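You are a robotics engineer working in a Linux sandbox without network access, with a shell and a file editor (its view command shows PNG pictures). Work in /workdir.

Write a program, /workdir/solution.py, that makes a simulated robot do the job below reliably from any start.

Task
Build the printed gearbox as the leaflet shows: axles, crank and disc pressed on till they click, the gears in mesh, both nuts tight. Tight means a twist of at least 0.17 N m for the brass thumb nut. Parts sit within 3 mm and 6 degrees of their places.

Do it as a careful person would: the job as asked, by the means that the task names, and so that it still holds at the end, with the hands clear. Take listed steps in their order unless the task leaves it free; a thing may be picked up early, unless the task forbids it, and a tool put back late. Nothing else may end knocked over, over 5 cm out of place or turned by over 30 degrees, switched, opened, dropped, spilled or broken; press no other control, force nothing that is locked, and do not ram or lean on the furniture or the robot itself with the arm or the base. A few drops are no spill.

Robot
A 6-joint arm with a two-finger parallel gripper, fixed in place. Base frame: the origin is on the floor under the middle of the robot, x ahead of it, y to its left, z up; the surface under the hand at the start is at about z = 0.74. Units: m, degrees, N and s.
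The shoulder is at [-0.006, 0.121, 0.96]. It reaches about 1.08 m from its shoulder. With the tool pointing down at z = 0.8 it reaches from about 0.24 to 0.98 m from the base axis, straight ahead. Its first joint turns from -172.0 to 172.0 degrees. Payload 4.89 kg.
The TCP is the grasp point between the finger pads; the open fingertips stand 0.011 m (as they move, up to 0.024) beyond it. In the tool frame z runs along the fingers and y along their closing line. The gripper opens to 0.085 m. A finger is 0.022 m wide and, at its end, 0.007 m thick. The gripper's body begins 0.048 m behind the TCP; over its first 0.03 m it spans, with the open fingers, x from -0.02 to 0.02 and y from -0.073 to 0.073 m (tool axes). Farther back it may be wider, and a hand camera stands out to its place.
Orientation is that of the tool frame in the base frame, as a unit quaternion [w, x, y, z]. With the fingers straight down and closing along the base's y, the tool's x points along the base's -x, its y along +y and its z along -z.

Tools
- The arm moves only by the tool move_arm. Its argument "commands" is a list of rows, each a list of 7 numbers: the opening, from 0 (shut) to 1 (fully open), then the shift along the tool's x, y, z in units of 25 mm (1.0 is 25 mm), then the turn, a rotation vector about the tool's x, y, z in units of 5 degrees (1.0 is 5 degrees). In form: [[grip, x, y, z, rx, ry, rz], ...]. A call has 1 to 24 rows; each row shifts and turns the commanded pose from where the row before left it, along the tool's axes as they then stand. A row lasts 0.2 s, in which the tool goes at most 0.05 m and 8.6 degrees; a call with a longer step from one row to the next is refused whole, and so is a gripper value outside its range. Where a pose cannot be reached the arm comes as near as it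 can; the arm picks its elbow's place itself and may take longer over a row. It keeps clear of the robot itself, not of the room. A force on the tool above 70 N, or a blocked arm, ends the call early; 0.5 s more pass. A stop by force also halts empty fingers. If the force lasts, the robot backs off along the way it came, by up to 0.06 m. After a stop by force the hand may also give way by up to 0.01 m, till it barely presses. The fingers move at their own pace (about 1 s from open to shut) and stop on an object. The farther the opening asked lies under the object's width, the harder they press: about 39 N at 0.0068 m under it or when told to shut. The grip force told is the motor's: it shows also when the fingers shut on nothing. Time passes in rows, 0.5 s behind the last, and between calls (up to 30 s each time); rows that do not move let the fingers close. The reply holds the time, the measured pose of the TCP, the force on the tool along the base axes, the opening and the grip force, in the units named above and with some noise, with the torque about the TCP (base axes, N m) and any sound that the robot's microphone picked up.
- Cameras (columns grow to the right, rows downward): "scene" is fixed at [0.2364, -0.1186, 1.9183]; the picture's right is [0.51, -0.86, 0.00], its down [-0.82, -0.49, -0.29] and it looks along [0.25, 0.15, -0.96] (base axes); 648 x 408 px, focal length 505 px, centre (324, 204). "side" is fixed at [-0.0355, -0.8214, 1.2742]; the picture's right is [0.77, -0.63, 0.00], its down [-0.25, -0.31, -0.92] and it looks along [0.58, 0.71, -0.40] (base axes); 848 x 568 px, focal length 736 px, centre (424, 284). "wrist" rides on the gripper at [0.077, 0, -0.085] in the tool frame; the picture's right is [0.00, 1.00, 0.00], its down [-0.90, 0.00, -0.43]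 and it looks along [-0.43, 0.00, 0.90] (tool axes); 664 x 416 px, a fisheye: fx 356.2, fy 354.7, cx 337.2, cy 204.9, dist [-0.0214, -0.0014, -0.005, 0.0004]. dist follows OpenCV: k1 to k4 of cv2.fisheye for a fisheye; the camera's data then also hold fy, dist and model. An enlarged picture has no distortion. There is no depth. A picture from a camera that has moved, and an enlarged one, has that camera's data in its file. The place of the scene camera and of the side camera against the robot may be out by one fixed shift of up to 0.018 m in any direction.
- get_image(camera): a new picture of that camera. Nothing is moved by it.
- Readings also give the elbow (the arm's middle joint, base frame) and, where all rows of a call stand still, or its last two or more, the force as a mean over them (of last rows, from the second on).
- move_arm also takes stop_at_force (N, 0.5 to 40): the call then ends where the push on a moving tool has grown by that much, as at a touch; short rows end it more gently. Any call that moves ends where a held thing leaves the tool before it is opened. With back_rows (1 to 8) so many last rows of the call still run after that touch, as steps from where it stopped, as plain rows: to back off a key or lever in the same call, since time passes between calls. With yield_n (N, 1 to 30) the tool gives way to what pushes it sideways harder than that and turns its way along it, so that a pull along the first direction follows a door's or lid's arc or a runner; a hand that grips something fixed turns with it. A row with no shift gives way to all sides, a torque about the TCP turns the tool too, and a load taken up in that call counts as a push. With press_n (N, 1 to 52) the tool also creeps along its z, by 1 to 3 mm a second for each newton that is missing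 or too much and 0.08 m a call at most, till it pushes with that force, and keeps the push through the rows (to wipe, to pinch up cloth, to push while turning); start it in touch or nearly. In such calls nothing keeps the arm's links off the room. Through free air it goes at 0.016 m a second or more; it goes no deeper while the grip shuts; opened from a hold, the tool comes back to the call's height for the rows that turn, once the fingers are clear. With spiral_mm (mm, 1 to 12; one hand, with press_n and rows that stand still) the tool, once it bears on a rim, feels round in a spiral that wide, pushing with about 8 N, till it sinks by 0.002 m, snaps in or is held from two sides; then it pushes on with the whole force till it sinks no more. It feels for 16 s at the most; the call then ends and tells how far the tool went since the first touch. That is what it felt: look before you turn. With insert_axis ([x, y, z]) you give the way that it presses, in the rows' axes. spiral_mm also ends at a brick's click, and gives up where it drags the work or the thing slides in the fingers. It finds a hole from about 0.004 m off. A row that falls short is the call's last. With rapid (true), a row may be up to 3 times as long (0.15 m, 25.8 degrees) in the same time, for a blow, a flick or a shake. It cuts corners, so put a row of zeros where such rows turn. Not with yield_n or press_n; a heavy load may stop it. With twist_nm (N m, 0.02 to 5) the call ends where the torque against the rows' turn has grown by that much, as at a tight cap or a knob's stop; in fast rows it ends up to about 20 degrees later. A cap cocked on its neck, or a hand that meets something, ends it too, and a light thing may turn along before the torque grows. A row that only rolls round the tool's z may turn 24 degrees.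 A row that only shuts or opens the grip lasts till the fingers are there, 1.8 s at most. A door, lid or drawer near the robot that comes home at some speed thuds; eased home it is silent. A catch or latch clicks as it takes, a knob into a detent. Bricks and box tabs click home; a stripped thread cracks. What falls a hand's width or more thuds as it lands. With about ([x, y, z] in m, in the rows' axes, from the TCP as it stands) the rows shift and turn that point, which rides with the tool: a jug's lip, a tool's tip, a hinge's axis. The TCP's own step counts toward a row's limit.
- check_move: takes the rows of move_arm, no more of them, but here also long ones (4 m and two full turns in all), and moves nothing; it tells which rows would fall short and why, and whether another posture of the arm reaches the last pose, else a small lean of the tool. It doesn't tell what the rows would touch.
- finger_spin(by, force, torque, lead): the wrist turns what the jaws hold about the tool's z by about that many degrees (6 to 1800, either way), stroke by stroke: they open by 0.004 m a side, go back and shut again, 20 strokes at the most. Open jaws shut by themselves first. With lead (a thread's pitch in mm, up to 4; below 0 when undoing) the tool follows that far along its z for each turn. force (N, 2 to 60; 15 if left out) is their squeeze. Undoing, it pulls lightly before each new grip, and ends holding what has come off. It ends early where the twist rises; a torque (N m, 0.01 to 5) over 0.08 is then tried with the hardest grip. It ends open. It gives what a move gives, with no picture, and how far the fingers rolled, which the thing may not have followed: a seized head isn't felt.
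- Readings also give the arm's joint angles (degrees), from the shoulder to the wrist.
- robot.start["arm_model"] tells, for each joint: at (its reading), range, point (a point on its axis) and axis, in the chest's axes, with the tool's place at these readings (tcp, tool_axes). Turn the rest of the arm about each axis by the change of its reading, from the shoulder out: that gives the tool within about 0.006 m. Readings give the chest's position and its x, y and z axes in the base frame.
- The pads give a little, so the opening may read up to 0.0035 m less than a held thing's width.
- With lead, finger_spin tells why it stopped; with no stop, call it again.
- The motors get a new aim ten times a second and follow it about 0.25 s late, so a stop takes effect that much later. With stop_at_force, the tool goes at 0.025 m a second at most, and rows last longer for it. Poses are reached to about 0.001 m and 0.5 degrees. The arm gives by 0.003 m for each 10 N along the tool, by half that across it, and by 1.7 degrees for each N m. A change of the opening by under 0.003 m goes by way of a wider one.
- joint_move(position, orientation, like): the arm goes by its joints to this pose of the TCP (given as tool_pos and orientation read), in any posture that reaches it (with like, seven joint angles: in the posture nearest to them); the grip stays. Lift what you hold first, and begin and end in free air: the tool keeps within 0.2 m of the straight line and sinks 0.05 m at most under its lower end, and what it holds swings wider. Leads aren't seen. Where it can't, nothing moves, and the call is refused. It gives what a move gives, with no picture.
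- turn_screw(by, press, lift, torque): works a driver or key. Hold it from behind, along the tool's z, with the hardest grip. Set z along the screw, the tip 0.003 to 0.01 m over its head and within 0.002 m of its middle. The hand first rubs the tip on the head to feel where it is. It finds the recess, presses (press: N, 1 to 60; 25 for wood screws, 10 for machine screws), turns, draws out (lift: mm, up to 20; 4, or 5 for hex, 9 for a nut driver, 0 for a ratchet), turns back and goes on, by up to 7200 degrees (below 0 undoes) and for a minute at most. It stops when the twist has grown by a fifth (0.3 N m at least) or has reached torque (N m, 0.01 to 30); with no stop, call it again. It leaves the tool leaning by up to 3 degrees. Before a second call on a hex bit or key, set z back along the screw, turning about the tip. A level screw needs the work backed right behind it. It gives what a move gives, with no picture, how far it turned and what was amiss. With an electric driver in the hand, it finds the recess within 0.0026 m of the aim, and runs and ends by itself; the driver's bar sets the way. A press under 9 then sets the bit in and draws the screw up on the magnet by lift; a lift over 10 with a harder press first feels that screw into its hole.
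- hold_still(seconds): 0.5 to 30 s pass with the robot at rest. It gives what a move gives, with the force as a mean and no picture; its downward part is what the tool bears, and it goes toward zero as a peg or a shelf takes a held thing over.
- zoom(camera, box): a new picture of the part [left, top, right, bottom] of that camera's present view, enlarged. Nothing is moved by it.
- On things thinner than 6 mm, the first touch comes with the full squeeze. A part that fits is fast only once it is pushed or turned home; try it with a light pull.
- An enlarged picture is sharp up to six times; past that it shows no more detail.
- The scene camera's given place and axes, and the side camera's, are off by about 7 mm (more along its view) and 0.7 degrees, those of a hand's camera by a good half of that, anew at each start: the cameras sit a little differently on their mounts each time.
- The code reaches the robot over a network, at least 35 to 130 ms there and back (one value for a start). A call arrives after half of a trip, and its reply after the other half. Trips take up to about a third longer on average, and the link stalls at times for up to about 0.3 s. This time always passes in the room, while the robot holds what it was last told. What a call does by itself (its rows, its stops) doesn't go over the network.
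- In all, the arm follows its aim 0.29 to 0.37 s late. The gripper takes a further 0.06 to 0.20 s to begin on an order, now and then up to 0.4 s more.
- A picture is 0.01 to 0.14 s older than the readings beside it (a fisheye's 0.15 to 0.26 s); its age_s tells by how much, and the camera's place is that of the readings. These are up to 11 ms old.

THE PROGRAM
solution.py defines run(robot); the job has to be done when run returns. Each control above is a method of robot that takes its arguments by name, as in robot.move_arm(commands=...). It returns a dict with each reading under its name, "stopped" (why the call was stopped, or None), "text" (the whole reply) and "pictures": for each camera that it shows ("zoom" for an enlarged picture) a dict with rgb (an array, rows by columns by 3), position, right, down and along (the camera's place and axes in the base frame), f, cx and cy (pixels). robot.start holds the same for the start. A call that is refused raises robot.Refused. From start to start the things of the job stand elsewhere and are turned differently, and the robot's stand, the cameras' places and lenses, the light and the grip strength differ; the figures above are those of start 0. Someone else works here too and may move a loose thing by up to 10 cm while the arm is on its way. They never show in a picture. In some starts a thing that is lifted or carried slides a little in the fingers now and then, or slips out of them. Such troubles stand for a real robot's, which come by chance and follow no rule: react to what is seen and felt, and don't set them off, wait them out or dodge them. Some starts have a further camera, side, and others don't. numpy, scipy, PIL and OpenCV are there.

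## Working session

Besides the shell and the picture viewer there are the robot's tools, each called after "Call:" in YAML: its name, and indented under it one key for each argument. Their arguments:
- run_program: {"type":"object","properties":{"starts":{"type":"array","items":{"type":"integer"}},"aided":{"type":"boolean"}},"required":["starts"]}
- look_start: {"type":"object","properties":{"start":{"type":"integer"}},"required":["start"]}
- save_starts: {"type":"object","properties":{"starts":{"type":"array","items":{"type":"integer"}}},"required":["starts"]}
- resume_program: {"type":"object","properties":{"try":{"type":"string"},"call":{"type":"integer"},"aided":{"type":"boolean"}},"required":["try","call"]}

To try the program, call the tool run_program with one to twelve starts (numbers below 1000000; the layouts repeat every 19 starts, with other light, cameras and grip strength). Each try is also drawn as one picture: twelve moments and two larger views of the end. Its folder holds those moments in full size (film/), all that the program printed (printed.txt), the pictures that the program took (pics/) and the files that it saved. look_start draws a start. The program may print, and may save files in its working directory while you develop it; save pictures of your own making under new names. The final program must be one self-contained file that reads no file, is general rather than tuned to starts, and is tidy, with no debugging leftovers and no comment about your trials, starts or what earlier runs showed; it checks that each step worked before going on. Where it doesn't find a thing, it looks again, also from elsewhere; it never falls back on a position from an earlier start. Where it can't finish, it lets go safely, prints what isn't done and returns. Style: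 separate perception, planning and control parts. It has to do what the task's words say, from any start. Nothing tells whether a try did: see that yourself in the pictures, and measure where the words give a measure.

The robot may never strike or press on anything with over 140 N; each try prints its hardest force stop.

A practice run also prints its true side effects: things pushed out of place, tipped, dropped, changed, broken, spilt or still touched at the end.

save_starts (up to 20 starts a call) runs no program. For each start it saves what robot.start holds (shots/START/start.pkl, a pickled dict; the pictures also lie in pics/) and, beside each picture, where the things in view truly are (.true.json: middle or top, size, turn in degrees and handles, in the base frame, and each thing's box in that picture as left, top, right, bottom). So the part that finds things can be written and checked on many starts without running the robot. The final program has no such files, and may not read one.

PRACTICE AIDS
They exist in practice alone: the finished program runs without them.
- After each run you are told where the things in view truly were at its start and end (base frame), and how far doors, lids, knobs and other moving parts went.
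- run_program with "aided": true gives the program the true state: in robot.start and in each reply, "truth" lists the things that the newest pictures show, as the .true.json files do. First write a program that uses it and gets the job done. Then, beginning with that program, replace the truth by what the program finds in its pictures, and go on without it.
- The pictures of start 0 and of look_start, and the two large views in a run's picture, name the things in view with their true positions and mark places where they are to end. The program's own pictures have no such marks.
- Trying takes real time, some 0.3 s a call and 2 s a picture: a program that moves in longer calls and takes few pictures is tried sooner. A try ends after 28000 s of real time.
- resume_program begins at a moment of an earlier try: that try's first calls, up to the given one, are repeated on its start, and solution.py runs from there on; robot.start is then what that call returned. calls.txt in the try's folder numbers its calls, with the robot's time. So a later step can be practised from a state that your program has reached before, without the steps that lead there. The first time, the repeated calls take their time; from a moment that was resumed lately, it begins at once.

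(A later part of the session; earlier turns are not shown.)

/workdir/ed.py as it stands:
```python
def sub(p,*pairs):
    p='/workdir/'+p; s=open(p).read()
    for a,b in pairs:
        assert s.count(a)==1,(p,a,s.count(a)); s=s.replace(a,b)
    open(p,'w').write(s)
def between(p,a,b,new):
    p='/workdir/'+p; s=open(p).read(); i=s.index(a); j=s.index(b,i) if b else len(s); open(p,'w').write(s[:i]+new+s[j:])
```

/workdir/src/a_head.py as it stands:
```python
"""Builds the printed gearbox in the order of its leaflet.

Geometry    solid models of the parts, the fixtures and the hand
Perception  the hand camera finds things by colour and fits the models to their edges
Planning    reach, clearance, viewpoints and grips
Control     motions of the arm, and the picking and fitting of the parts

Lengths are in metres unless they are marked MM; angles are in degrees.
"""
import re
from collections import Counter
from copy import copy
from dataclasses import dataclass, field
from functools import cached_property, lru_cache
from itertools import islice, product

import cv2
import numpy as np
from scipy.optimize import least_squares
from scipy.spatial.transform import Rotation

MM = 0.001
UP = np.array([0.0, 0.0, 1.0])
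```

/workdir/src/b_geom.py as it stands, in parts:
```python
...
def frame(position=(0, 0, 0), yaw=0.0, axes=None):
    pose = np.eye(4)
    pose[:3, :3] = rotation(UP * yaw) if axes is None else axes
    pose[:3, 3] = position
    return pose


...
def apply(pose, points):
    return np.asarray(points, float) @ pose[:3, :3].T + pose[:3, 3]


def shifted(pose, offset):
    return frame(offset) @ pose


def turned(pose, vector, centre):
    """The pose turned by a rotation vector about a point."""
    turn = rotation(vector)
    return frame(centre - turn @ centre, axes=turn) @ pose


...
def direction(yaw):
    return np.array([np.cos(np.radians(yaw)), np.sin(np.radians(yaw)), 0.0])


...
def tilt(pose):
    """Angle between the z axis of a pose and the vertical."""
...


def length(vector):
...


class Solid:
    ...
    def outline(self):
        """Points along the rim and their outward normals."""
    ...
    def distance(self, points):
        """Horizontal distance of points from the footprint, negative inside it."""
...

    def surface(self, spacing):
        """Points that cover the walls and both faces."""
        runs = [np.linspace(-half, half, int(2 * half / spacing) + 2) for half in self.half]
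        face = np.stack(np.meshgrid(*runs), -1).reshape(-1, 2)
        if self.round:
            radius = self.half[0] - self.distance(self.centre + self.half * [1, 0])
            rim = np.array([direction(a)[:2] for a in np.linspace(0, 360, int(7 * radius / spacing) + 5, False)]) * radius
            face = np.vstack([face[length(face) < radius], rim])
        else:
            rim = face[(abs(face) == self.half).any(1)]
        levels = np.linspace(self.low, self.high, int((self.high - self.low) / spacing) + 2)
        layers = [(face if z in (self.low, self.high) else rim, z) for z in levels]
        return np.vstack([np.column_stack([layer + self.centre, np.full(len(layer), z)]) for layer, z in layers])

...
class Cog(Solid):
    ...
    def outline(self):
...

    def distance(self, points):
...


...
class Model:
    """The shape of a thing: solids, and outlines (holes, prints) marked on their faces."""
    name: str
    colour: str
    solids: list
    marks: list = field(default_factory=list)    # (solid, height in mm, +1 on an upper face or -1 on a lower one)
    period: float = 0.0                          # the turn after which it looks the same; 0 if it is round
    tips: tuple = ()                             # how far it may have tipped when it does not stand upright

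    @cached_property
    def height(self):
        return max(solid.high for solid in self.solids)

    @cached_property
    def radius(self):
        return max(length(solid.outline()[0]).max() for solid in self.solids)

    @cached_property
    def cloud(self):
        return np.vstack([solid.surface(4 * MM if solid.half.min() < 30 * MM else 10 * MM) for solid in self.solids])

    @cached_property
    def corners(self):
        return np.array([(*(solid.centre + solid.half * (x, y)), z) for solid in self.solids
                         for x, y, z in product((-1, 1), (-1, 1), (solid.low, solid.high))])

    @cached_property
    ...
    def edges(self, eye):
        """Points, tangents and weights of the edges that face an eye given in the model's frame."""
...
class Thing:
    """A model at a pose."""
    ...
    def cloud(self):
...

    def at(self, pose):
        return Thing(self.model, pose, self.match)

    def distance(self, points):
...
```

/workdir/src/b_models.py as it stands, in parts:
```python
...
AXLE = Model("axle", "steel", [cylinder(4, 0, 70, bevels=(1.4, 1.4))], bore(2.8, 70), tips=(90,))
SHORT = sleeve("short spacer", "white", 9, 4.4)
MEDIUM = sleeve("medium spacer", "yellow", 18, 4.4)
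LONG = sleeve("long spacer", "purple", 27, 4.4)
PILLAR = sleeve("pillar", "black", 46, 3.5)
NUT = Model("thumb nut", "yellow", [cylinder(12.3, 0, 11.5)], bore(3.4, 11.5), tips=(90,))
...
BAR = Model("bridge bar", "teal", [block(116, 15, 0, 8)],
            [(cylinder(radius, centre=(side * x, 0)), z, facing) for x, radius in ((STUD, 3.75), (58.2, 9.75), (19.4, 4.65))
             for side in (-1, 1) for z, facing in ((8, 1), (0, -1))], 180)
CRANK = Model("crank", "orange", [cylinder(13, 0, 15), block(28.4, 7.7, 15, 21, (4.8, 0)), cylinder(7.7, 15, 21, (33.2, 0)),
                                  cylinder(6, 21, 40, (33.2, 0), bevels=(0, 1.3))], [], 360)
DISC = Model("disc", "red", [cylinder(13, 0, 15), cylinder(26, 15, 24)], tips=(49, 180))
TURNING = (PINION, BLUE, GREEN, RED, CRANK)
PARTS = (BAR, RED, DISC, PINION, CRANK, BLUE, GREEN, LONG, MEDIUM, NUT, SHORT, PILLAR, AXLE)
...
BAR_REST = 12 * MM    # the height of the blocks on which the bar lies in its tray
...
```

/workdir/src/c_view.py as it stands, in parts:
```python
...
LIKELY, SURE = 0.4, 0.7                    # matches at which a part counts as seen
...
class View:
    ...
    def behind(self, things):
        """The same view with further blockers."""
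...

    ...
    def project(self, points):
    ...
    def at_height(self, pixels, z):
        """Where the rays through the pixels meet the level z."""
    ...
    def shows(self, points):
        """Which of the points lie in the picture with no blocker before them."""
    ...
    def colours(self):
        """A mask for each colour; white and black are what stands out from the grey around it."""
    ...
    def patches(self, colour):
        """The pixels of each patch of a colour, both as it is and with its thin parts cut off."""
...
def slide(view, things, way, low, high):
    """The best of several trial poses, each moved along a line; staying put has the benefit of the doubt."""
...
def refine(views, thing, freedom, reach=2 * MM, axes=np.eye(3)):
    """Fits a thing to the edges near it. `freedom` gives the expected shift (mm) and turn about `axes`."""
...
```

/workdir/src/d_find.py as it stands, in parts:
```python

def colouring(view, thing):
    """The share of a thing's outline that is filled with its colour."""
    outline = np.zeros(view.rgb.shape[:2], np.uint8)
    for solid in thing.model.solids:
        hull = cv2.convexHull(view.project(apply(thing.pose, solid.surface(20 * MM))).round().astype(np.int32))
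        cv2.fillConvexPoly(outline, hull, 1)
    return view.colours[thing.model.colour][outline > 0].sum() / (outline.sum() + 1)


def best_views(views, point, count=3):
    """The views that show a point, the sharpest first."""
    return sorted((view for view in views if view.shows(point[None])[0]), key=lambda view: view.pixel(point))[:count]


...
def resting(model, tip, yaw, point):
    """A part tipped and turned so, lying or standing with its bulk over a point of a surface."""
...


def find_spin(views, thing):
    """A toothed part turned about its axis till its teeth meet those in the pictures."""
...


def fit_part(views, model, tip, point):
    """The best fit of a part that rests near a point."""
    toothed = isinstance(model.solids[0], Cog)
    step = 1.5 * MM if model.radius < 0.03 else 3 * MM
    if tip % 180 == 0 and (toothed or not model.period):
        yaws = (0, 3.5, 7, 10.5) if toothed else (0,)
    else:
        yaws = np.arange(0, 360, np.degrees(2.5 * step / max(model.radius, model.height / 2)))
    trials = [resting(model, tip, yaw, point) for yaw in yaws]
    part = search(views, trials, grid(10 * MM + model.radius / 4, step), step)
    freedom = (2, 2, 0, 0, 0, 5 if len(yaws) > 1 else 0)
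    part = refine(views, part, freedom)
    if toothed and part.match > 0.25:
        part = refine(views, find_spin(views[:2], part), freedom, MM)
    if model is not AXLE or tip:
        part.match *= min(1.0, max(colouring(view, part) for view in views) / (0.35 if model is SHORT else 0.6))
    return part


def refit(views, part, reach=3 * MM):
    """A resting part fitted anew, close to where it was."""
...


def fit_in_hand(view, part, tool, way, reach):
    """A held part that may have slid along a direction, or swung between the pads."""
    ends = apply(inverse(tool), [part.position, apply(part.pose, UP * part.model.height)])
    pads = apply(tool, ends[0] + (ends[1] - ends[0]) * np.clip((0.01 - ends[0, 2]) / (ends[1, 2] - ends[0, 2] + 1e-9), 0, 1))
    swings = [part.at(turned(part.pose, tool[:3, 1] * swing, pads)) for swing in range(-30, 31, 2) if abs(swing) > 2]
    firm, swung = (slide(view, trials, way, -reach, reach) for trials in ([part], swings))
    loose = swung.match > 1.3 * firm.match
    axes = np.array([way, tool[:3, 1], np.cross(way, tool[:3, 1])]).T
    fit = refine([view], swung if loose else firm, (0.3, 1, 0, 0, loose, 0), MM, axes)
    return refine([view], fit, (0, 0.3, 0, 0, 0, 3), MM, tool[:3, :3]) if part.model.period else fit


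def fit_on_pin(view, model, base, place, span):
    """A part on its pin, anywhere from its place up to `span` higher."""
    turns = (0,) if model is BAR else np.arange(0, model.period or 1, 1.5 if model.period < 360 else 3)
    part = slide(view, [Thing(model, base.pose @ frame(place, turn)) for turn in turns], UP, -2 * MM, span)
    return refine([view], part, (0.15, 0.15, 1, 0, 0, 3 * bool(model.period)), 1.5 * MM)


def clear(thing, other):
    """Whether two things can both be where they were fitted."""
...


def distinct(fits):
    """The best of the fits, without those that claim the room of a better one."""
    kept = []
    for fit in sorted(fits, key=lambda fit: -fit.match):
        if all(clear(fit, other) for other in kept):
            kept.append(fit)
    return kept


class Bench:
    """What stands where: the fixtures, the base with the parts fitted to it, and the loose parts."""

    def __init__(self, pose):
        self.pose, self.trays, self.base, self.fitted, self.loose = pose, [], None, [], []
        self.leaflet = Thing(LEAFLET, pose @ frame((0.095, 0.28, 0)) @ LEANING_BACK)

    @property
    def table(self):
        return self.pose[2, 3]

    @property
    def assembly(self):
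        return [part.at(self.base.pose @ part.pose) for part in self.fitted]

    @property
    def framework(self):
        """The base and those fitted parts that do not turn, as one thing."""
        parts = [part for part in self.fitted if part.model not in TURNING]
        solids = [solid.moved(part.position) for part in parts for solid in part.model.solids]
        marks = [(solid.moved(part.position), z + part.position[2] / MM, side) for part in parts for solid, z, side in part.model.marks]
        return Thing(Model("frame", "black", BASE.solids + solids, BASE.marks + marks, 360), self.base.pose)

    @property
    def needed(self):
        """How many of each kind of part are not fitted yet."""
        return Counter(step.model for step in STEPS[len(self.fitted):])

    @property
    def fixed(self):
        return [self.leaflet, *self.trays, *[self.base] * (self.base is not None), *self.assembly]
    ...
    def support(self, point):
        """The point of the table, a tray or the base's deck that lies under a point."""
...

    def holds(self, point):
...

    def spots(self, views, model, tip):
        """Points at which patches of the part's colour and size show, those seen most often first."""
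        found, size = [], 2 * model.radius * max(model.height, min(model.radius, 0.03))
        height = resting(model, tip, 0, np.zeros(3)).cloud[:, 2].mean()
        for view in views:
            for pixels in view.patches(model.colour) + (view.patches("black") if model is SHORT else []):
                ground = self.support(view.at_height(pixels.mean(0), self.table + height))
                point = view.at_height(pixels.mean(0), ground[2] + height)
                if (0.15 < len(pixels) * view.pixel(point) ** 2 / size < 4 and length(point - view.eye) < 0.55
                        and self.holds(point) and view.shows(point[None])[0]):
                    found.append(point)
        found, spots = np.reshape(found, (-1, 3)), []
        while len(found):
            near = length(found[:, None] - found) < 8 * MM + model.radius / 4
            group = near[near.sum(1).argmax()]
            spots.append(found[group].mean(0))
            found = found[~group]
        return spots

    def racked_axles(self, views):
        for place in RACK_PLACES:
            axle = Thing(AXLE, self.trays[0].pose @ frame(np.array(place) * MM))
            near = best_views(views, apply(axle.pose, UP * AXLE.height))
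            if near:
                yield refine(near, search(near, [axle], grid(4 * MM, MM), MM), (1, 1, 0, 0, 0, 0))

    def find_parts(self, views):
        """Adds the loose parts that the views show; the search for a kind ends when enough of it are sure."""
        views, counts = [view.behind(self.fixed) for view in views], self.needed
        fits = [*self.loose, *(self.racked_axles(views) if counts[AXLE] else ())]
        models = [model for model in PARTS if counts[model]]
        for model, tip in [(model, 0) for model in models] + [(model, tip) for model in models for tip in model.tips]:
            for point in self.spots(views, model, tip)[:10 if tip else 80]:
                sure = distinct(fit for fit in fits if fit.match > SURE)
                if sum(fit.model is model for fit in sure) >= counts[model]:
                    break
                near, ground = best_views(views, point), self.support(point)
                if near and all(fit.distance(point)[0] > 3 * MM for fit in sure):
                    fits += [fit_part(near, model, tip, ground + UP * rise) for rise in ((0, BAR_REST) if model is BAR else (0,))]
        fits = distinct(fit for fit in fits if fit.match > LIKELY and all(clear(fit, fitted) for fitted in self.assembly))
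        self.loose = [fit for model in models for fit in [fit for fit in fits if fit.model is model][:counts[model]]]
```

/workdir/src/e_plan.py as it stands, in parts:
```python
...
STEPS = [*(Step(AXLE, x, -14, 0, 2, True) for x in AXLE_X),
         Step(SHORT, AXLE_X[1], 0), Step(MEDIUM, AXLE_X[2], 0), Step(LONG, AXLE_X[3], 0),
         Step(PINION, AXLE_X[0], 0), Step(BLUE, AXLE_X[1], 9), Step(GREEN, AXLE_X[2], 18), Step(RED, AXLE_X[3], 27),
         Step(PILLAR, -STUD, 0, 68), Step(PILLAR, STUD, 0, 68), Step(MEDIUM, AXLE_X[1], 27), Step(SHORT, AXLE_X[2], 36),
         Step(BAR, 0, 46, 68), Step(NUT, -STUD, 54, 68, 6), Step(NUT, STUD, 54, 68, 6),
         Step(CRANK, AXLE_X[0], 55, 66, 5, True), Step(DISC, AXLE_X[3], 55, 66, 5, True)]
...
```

```bash
cd /workdir; cp -r src src_014; python - <<'E'
from ed import *
sub('src/a_head.py',('from itertools import islice, product','from itertools import combinations, islice, product'),
 ('from scipy.optimize import least_squares','from scipy.optimize import least_squares, minimize'))
sub('src/b_geom.py',
('''    def surface(self, spacing):
        """Points that cover the walls and both faces."""''','''    @cached_property
    def shell(self):
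        """A few points whose hull is about the solid."""
        rim = np.array([(1, 1), (1, -1), (-1, -1), (-1, 1)]) * self.half
        if self.round:
            rim = np.array([direction(angle)[:2] for angle in range(0, 360, 20)]) * length(self.outline()[0] - self.centre).mean()
        return np.vstack([np.column_stack([rim + self.centre, np.full(len(rim), z)]) for z in (self.low, self.high)])

    def surface(self, spacing):
        """Points that cover the walls and both faces."""'''),
('''    def at(self, pose):
        return Thing(self.model, pose, self.match)
''','''    @property
    def tip(self):
        """The nearest of the ways in which it can rest."""
        return min((0, *self.model.tips), key=lambda tip: abs(tip - tilt(self.pose)))

    @property
    def footing(self):
        return np.r_[self.cloud[:, :2].mean(0), self.cloud[:, 2].min()]

    def at(self, pose):
        return Thing(self.model, pose, self.match)

    def reversed(self):
        """The thing turned end over end."""
        return self.at(turned(self.pose, self.pose[:3, 0] * 180, self.middle))
'''))
sub('src/b_models.py',('TURNING = (','REVERSIBLE = (AXLE, SHORT, MEDIUM, LONG, PILLAR, NUT, BAR)\nTURNING = ('))
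between('src/d_find.py','def colouring','def best_views','''def silhouette(view, thing):
    mask = np.zeros(view.rgb.shape[:2], np.uint8)
    for solid in thing.model.solids:
        cv2.fillConvexPoly(mask, cv2.convexHull(view.project(apply(thing.pose, solid.shell)).round().astype(np.int32)), 1)
    return mask


def colouring(views, thing):
    """How well (0 to 1) the outline of a thing is filled with its colour, in the best of the views."""
    shares = [cv2.mean(view.colours[thing.model.colour].view(np.uint8), silhouette(view, thing))[0] for view in views]
    return min(1.0, max(shares) / (0.35 if thing.model is SHORT else 0.6))


''')
sub('src/d_find.py',('''        part.match *= min(1.0, max(colouring(view, part) for view in views) / (0.35 if model is SHORT else 0.6))
    return part
''','''        part.match *= colouring(views, part)
    return part


def unexplained(view, model):
    """For each pixel: 1 where the part's colour shows and no known part explains it, below 0 where it is missing."""
    merit = np.where(view.colours[model.colour], 1, -1).astype(np.float32)
    for thing in view.blockers:
        if thing.model in PARTS and (thing.middle - view.eye) @ view.pose[:3, 2] > 0.03:
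            covered = silhouette(view, thing) > 0
            merit[covered] = 0 if thing.model.colour == model.colour else np.maximum(merit[covered], -0.3)
    return merit


def fit_anyhow(views, model, point, floor):
    """A part near a point, whichever way it lies: its outline is fitted to its colour, and then its edges."""
    merits = [unexplained(view, model) * view.pixel(point) ** 2 / model.radius ** 2 for view in views]

    def moved(numbers, part):
        return part.at(shifted(turned(part.pose, numbers[3:] * 15, part.middle), numbers[:3] * 6 * MM))

    def misfit(part):
        masks = [silhouette(view, part) for view in views]
        sunk = max(0.0, floor - min(apply(part.pose, solid.shell)[:, 2].min() for solid in model.solids))
        return sunk / (4 * MM) - sum(cv2.mean(merit, mask)[0] * cv2.countNonZero(mask) for merit, mask in zip(merits, masks))

    turns = Rotation.random(600 if model in (BAR, CRANK) else 150, random_state=0).as_matrix()
    starts = [Thing(model, frame(point - axes @ model.cloud.mean(0), axes=axes)) for axes in turns]
    fits = []
    for start in sorted(starts, key=misfit)[:6]:
        part = moved(minimize(lambda numbers: misfit(moved(numbers, start)), np.zeros(6), method="Nelder-Mead",
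                              options={"initial_simplex": np.eye(7, 6), "maxfev": 220}).x, start)
        for trial in (part, part.reversed()):
            if model in REVERSIBLE and tilt(trial.pose) > 90:
                continue
            for reach in (3 * MM, 1.5 * MM):
                trial = find_spin(views, trial) if isinstance(model.solids[0], Cog) else trial
                trial = refine(views, trial, (2, 2, 2, 6, 6, 6), reach)
            trial.match *= colouring(views, trial)
            fits.append(trial)
    return max(fits, key=lambda fit: fit.match)
'''))
between('src/d_find.py','def fit_in_hand','def fit_on_pin','''def fit_in_hand(view, part, tool, way, reach, pivot=None):
    """A held part that may have slid along a direction and, if a pivot is given, swung about it between the pads."""
    across, fit, swung = tool[:3, 1], slide(view, [part], way, -reach, reach), False
    if pivot is not None:
        trials = [part.at(turned(part.pose, across * swing, pivot)) for swing in range(-30, 31, 2)]
        other = slide(view, trials, way, -reach, reach)
        swung = other.match > 1.3 * fit.match
        fit = other if swung else fit
    fit = refine([view], fit, (0.3, 1, 0, 0, swung, 0), MM, np.array([way, across, np.cross(way, across)]).T)
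    return refine([view], fit, (0, 0.3, 0, 0, 0, 3), MM, tool[:3, :3]) if part.model.period else fit


''')
sub('src/d_find.py',('''def distinct(fits):''','''def clusters(points, width):
    """The middles of the groups that the points form, the largest group first."""
    points, middles = np.reshape(points, (-1, 3)), []
    while len(points):
        near = length(points[:, None] - points) < width
        group = near[near.sum(1).argmax()]
        middles.append(points[group].mean(0))
        points = points[~group]
    return middles


def blots(view, model, level):
    """The middle pixels of the patches that have the colour of a part, and about its size if they lie at a level."""
    size = 2 * model.radius * max(model.height, min(model.radius, 0.03))
    for pixels in view.patches(model.colour) + (view.patches("black") if model is SHORT else []):
        point = view.at_height(pixels.mean(0), level)
        if 0.15 < len(pixels) * view.pixel(point) ** 2 / size < 4 and length(point - view.eye) < 0.55:
            yield pixels.mean(0)


def distinct(fits):'''),
('''    @property
    def needed(self):
        """How many of each kind of part are not fitted yet."""
        return Counter(step.model for step in STEPS[len(self.fitted):])
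''','''    @property
    def missing(self):
        """How many of each kind of part are neither fitted nor known to lie about."""
        return Counter(step.model for step in STEPS[len(self.fitted):]) - Counter(part.model for part in self.loose)
'''))
between('src/d_find.py','    def spots(self','    def racked_axles','''    def spots(self, views, model, tip):
        """Points at which a resting part may be, those seen most often first."""
        found, height = [], resting(model, tip, 0, np.zeros(3)).cloud[:, 2].mean()
        for view in views:
            for pixel in blots(view, model, self.table + height):
                point = view.at_height(pixel, self.support(view.at_height(pixel, self.table + height))[2] + height)
                if self.holds(point) and view.shows(point[None])[0]:
                    found.append(point)
        return clusters(found, 8 * MM + model.radius / 4)

    def crossings(self, views, model):
        """Points at any height at which two views show a part's colour, and no known thing explains it."""
        levels, width = self.table + np.arange(4, 110, 2)[:, None] * MM, 5 * MM + model.radius / 4
        rays = [(view, view.at_height(pixel, levels)) for view in views for pixel in blots(view, model, self.table + 0.03)]
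        found = []
        for (view, ray), (other, other_ray) in combinations(rays, 2):
            gaps = length(ray - other_ray)
            if view is not other and gaps.min() < width:
                found.append((ray + other_ray)[gaps.argmin()] / 2)
        return [point for point in clusters(found, 2 * width) if self.holds(point)
                and all(thing.distance(point)[0] > MM for thing in self.fixed + self.loose)]

''')
between('src/d_find.py','    def find_parts(self',None,'''    def new_among(self, fits):
        """The likely fits that leave room for each other and for all known parts, the best first."""
        return distinct(fit for fit in fits if fit.match > LIKELY and all(clear(fit, part) for part in self.assembly + self.loose))

    def resting_parts(self, views):
        """Fits for the missing parts, as they stand or lie; the search for a kind ends when enough of it are sure."""
        views, missing = [view.behind(self.fixed) for view in views], self.missing
        fits = list(self.racked_axles(views) if missing[AXLE] else ())
        models = [model for model in PARTS if missing[model]]
        ways = [(model, 0) for model in models if model is not AXLE] + [(model, tip) for model in models for tip in model.tips]
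        for model, tip in ways:
            for point in self.spots(views, model, tip)[:20 if tip else 80]:
                sure = self.new_among(fit for fit in fits if fit.match > SURE)
                if sum(fit.model is model for fit in sure) >= missing[model]:
                    break
                near, ground = best_views(views, point), self.support(point)
                if near and all(part.distance(point)[0] > 3 * MM for part in sure + self.loose):
                    fits += [fit_part(near, model, tip, ground + UP * rise) for rise in ((0, BAR_REST) if model is BAR else (0,))]
        return self.new_among(fits)

    def stray_parts(self, views):
        """Fits for the missing parts where they lean or lie on other things."""
        views = [view.behind(self.fixed + self.loose) for view in views]
        return self.new_among(self.fit_anyhow(sorted(views, key=lambda view: length(view.eye - point))[:4], model, point)
                              for model in self.missing for point in self.crossings(views, model)[:5])

    def fit_anyhow(self, views, model, point):
        """A part near a point in any pose; if it may as well be resting on the ground, it is taken to."""
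        part = fit_anyhow(views, model, point, self.table)
        rests = fit_part(views, model, part.tip, self.support(part.footing))
        return rests if rests.match > part.match - 0.07 else part

    def drop_absent(self, views):
        """Forgets the loose parts that the views should show and do not, and tells where they were."""
        absent = []
        for part in self.loose:
            around = self.fixed + [other for other in self.loose if other is not part]
            near = [view.behind(around) for view in views if length(view.eye - part.middle) < 0.4]
            near = [view for view in near if view.shows(part.cloud[::4]).mean() > 0.8]
            if near and refit(near, part).match < 0.22:
                absent.append(part)
        self.loose = [part for part in self.loose if part not in absent]
        return [part.middle for part in absent]
''')
E
cat t25.py t30.py t31.py t32.py | head -120
```

```text
from sv import *
C=pickle.load(open('cal010.pkl','rb')); F=pickle.load(open('fix010.pkl','rb'))
NM={'short spacer':SHORT,'medium spacer':MEDIUM,'long spacer':LONG,'orange tall pinion':PINION,'blue double gear':BLUE,'green double gear':GREEN,'red output gear':RED,'bridge bar':BAR,'bridge pillar':PILLAR,'steel axle':AXLE}
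NEED={AXLE:4,SHORT:2,MEDIUM:2,PILLAR:2,NUT:2}
def setup(k):
    V=[mk(e,C[k][0]) for e in logof(k)['log'] if e['tag']=='survey']
    B=Bench(F[k][0]); B.base=Thing(BASE,C[k][1]); B.leaflet=Thing(LEAFLET,F[k][1]); B.trays=[Thing(m,p) for m,p in zip((AXLE_TRAY,BAR_TRAY),F[k][2])]
    for v in V: v.blockers+=B.fixed
    return V,B
if __name__=='__main__':
  for k in map(int,sys.argv[1:]):
    V,B=setup(k); t0=time.time(); P=B.find_parts(V,{m:NEED.get(m,1) for m in PARTS}); T=truth(k); txt=[]
    for m in PARTS:
        L=[p for p in P if p.model is m]; n=NEED.get(m,1); s=[]
        for i,p in enumerate(L):
            d=[length(p.middle[:2]-t['centre'][:2]) for t in T if NM.get(t['name']) is m]
            s.append(('| ' if i==n else '')+f"{p.match*100:.0f}"+('t%d'%tilt(p.pose) if tilt(p.pose)>5 else '')+('!' if d and min(d)>.004 and m is not AXLE else ''))
        txt.append(m.name.split()[0][:4]+' '+' '.join(s)+(' MISSING' if len(L)<n else ''))
    print(k,round(time.time()-t0),'s',', '.join(txt),flush=True)
    pickle.dump([(p.model.name,p.pose,p.match) for p in P],open(f'v/parts{k}.pkl','wb'))
from t25 import *
for k in map(int,sys.argv[1:]):
    V,B=setup(k); B.loose=[Thing(MODELS[n],p,m) for n,p,m in pickle.load(open(f'v/parts{k}.pkl','rb')) if m>.45]
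    K=Kinematics(pickle.load(open(f'shots/{k}/start.pkl','rb'))); P=Planner(K,B); out=[]; T0=time.time()
    cur=frame((.45,.2,1.0),axes=hand_axes(0))
    def go(p,gap,load=None,without=None):
        global cur
        sp=P.space(without=without); r=sp.route(cur,p,gap,load)
        if r is None:
            for q in (cur,p): print('   ',q[:3,3],round(heading(q[:3,1])-90),round(180-tilt(q)),round(sp.room(q,gap,load),4),round(K.posture(q).stretch,3),round(K.posture(q).roll))
        cur=p
        return '' if r is not None else ' NOROUTE'
    for st in STEPS:
        part=max((p for p in B.loose if p.model is st.model),key=lambda p:p.match); t0=time.time(); txt=''
        for rep in range(3):
            sp=P.space(); vp=next(sp.viewpoints(part.middle,.2,heading(part.middle-K.origin),20,[t for t in sp.things if t is not part]),None)
            if vp is None: txt+=' NOVIEW'
            else:
                d=length(apply(vp,CAMERA_ON_TOOL[:3,3])-part.middle); txt+=go(vp,WIDEST)+(f' d{d:.2f}' if d>.21 else '')
            g=P.grip(part,st)
            if g is None: txt+=' NOGRIP'; break
            held=part.at(inverse(g.pose)@part.pose); pitch=180-tilt(g.pose)
            txt+=go(shifted(g.pose,UP*(part.cloud[:,2].max()+.008-lowest(g.pose,g.width))),g.opening)
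            room=P.space(without=part).room(g.pose,g.opening,above=B.support(part.middle)[2]+MM)
            h=HOLDS[st.model][0]; dz=fingertip(g.width)-held.position[2]+h.level*MM
            if pitch>1 or room<.005 or abs(held.position[0])>.001 or g.opening-g.width<.01 or abs(dz)>.001: txt+=f' [p{pitch:.0f} x{held.position[0]*1000:.0f} dz{-dz*1000:.0f} r{room*1000:.0f} s{(g.opening-g.width)*1000:.0f}]'
            B.loose.remove(part); cur=shifted(g.pose,UP*.03)
            if g.direct: break
            pk=P.parking(held,g.width,part.middle)
            if pk is None: txt+=' NOPARK'; break
            txt+=' park%.0f,%.1f'%(setting(held,g.width)[1],setting(held,g.width)[0])+go(shifted(pk,UP*.02),g.width,held); part=resting(st.model,0,0,B.support(apply(pk,held.middle))); part.match=1; B.loose.append(part); cur=shifted(pk,UP*.06)
        if g is not None and g.direct:
            s=P.seating(held,g.width,st); tw=wrap(heading(s[:3,1])-90-B.base.yaw,180); txt+=go(shifted(s,UP*(HOVER-st.seat*MM)),g.width,held)
            if abs(tw)>8: txt+=f' turn{tw:.0f}'
        B.fitted.append(Thing(st.model,frame(st.place)))
        if time.time()-t0>5: txt+=f' {time.time()-t0:.0f}s'
        if txt: out.append(st.model.name.split()[0]+txt)
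    print(k,f'{time.time()-T0:.0f}s','; '.join(out),flush=True)
from t25 import *
for k,xy in ((7,(.861,-.143)),(16,(.877,.309)),(5,(.967,-.393)),(5,(.823,-.349))):
    V,B=setup(k); B.loose=[Thing(MODELS[n],p,m) for n,p,m in pickle.load(open(f'v/parts{k}.pkl','rb')) if m>.45]
    part=min(B.loose,key=lambda p:length(p.middle[:2]-xy))
    print(k,part.model.name,part.position,'in leaflet foot frame',apply(inverse(B.leaflet.pose@inverse(LEANING_BACK)),part.position),'tray',apply(inverse(B.trays[0].pose),part.position),[(p.model.name,(p.position-part.position)[:2].round(3)) for p in B.loose if p is not part and length(p.position-part.position)<.1])
    v=best_views(V,part.middle)[0]; im=overlay(v,[part]); c=v.project(part.middle).astype(int)
    im=cv2.copyMakeBorder(im,150,150,150,150,0)[c[1]:c[1]+300,c[0]:c[0]+300]; cv2.imwrite(f'v/q{k}_{xy[0]}.png',im)
mont(sorted(glob.glob('v/q*.png')),'v/a.png',4,390)
from t25 import *
def setupk(k,xy):
    V,B=setup(k); B.loose=[Thing(MODELS[n],p,m) for n,p,m in pickle.load(open(f'v/parts{k}.pkl','rb')) if m>.45]
    K=Kinematics(pickle.load(open(f'shots/{k}/start.pkl','rb')))
    return B,K,Planner(K,B),min(B.loose,key=lambda p:length(p.middle[:2]-xy))
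if __name__=='__main__':
  for k,xy,st in ((7,(.861,-.143),8),(16,(.877,.309),4)):
    B,K,P,part=setupk(k,xy); B.fitted=[Thing(s.model,frame(s.place)) for s in STEPS[:st]]; g=P.grip(part,STEPS[st]); sp=P.space()
    for dz in (0,.02,.04,.06,.08,.1,.15):
        p=shifted(g.pose,UP*dz); po=K.posture(p); print(k,dz,round(sp.room(p,g.opening),4),round(po.stretch,3),(length(sp.points[:,None]-po.wrist).min(0)-.07).round(3))
  B,K,P,part=setupk(5,(.967,-.393)); sp=P.space(without=part)
  for pitch in (-60,-50,-40,-32,-24,24,32,40,50,60):
    row=[]
    for yaw in range(-180,180,15):
        ax=hand_axes(yaw,pitch); p=frame(part.middle-ax[:,2]*.018,axes=ax); p=shifted(p,UP*max(0,B.table+.0012-lowest(p,.018)))
        if P.reaches(p,.029): row.append(f'{yaw}:{sp.room(p,.025,above=B.table+MM)*1000:.0f}')
    print(pitch,*row)
```

```bash
cd /workdir && ls && wc -l src/*
```

```text
cal005.pkl
cal010.pkl
dev.py
e1.py
e2.py
ed.py
fix010.pkl
lib0.py
mk.py
mkx.py
mont.py
pics
runs
shots
show.py
solution.py
src
src_014
start0
sv.py
t1.py
t10.py
t11.py
t12.py
t13.py
t14.py
t15.py
t16.py
t2.py
t20.py
t21.py
t22.py
t23.py
t24.py
t25.py
t26.py
t27.py
t3.py
t30.py
t31.py
t32.py
t33.py
t34.py
t35.py
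t4.py
t40.py
t41.py
t42.py
t5.py
t6.py
t7.py
t8.py
t9.py
tail_dev.py
tr.sh
v
vis0.py
x1.py
x1run.py
x2run.py
x3run.py
x4run.py
x5run.py
   23 src/a_head.py
  278 src/b_geom.py
   89 src/b_models.py
  283 src/c_view.py
  338 src/d_find.py
  159 src/e_arm.py
  194 src/e_plan.py
  106 src/f_ctl.py
  152 src/g_scout.py
  303 src/h_build.py
 1925 total
```

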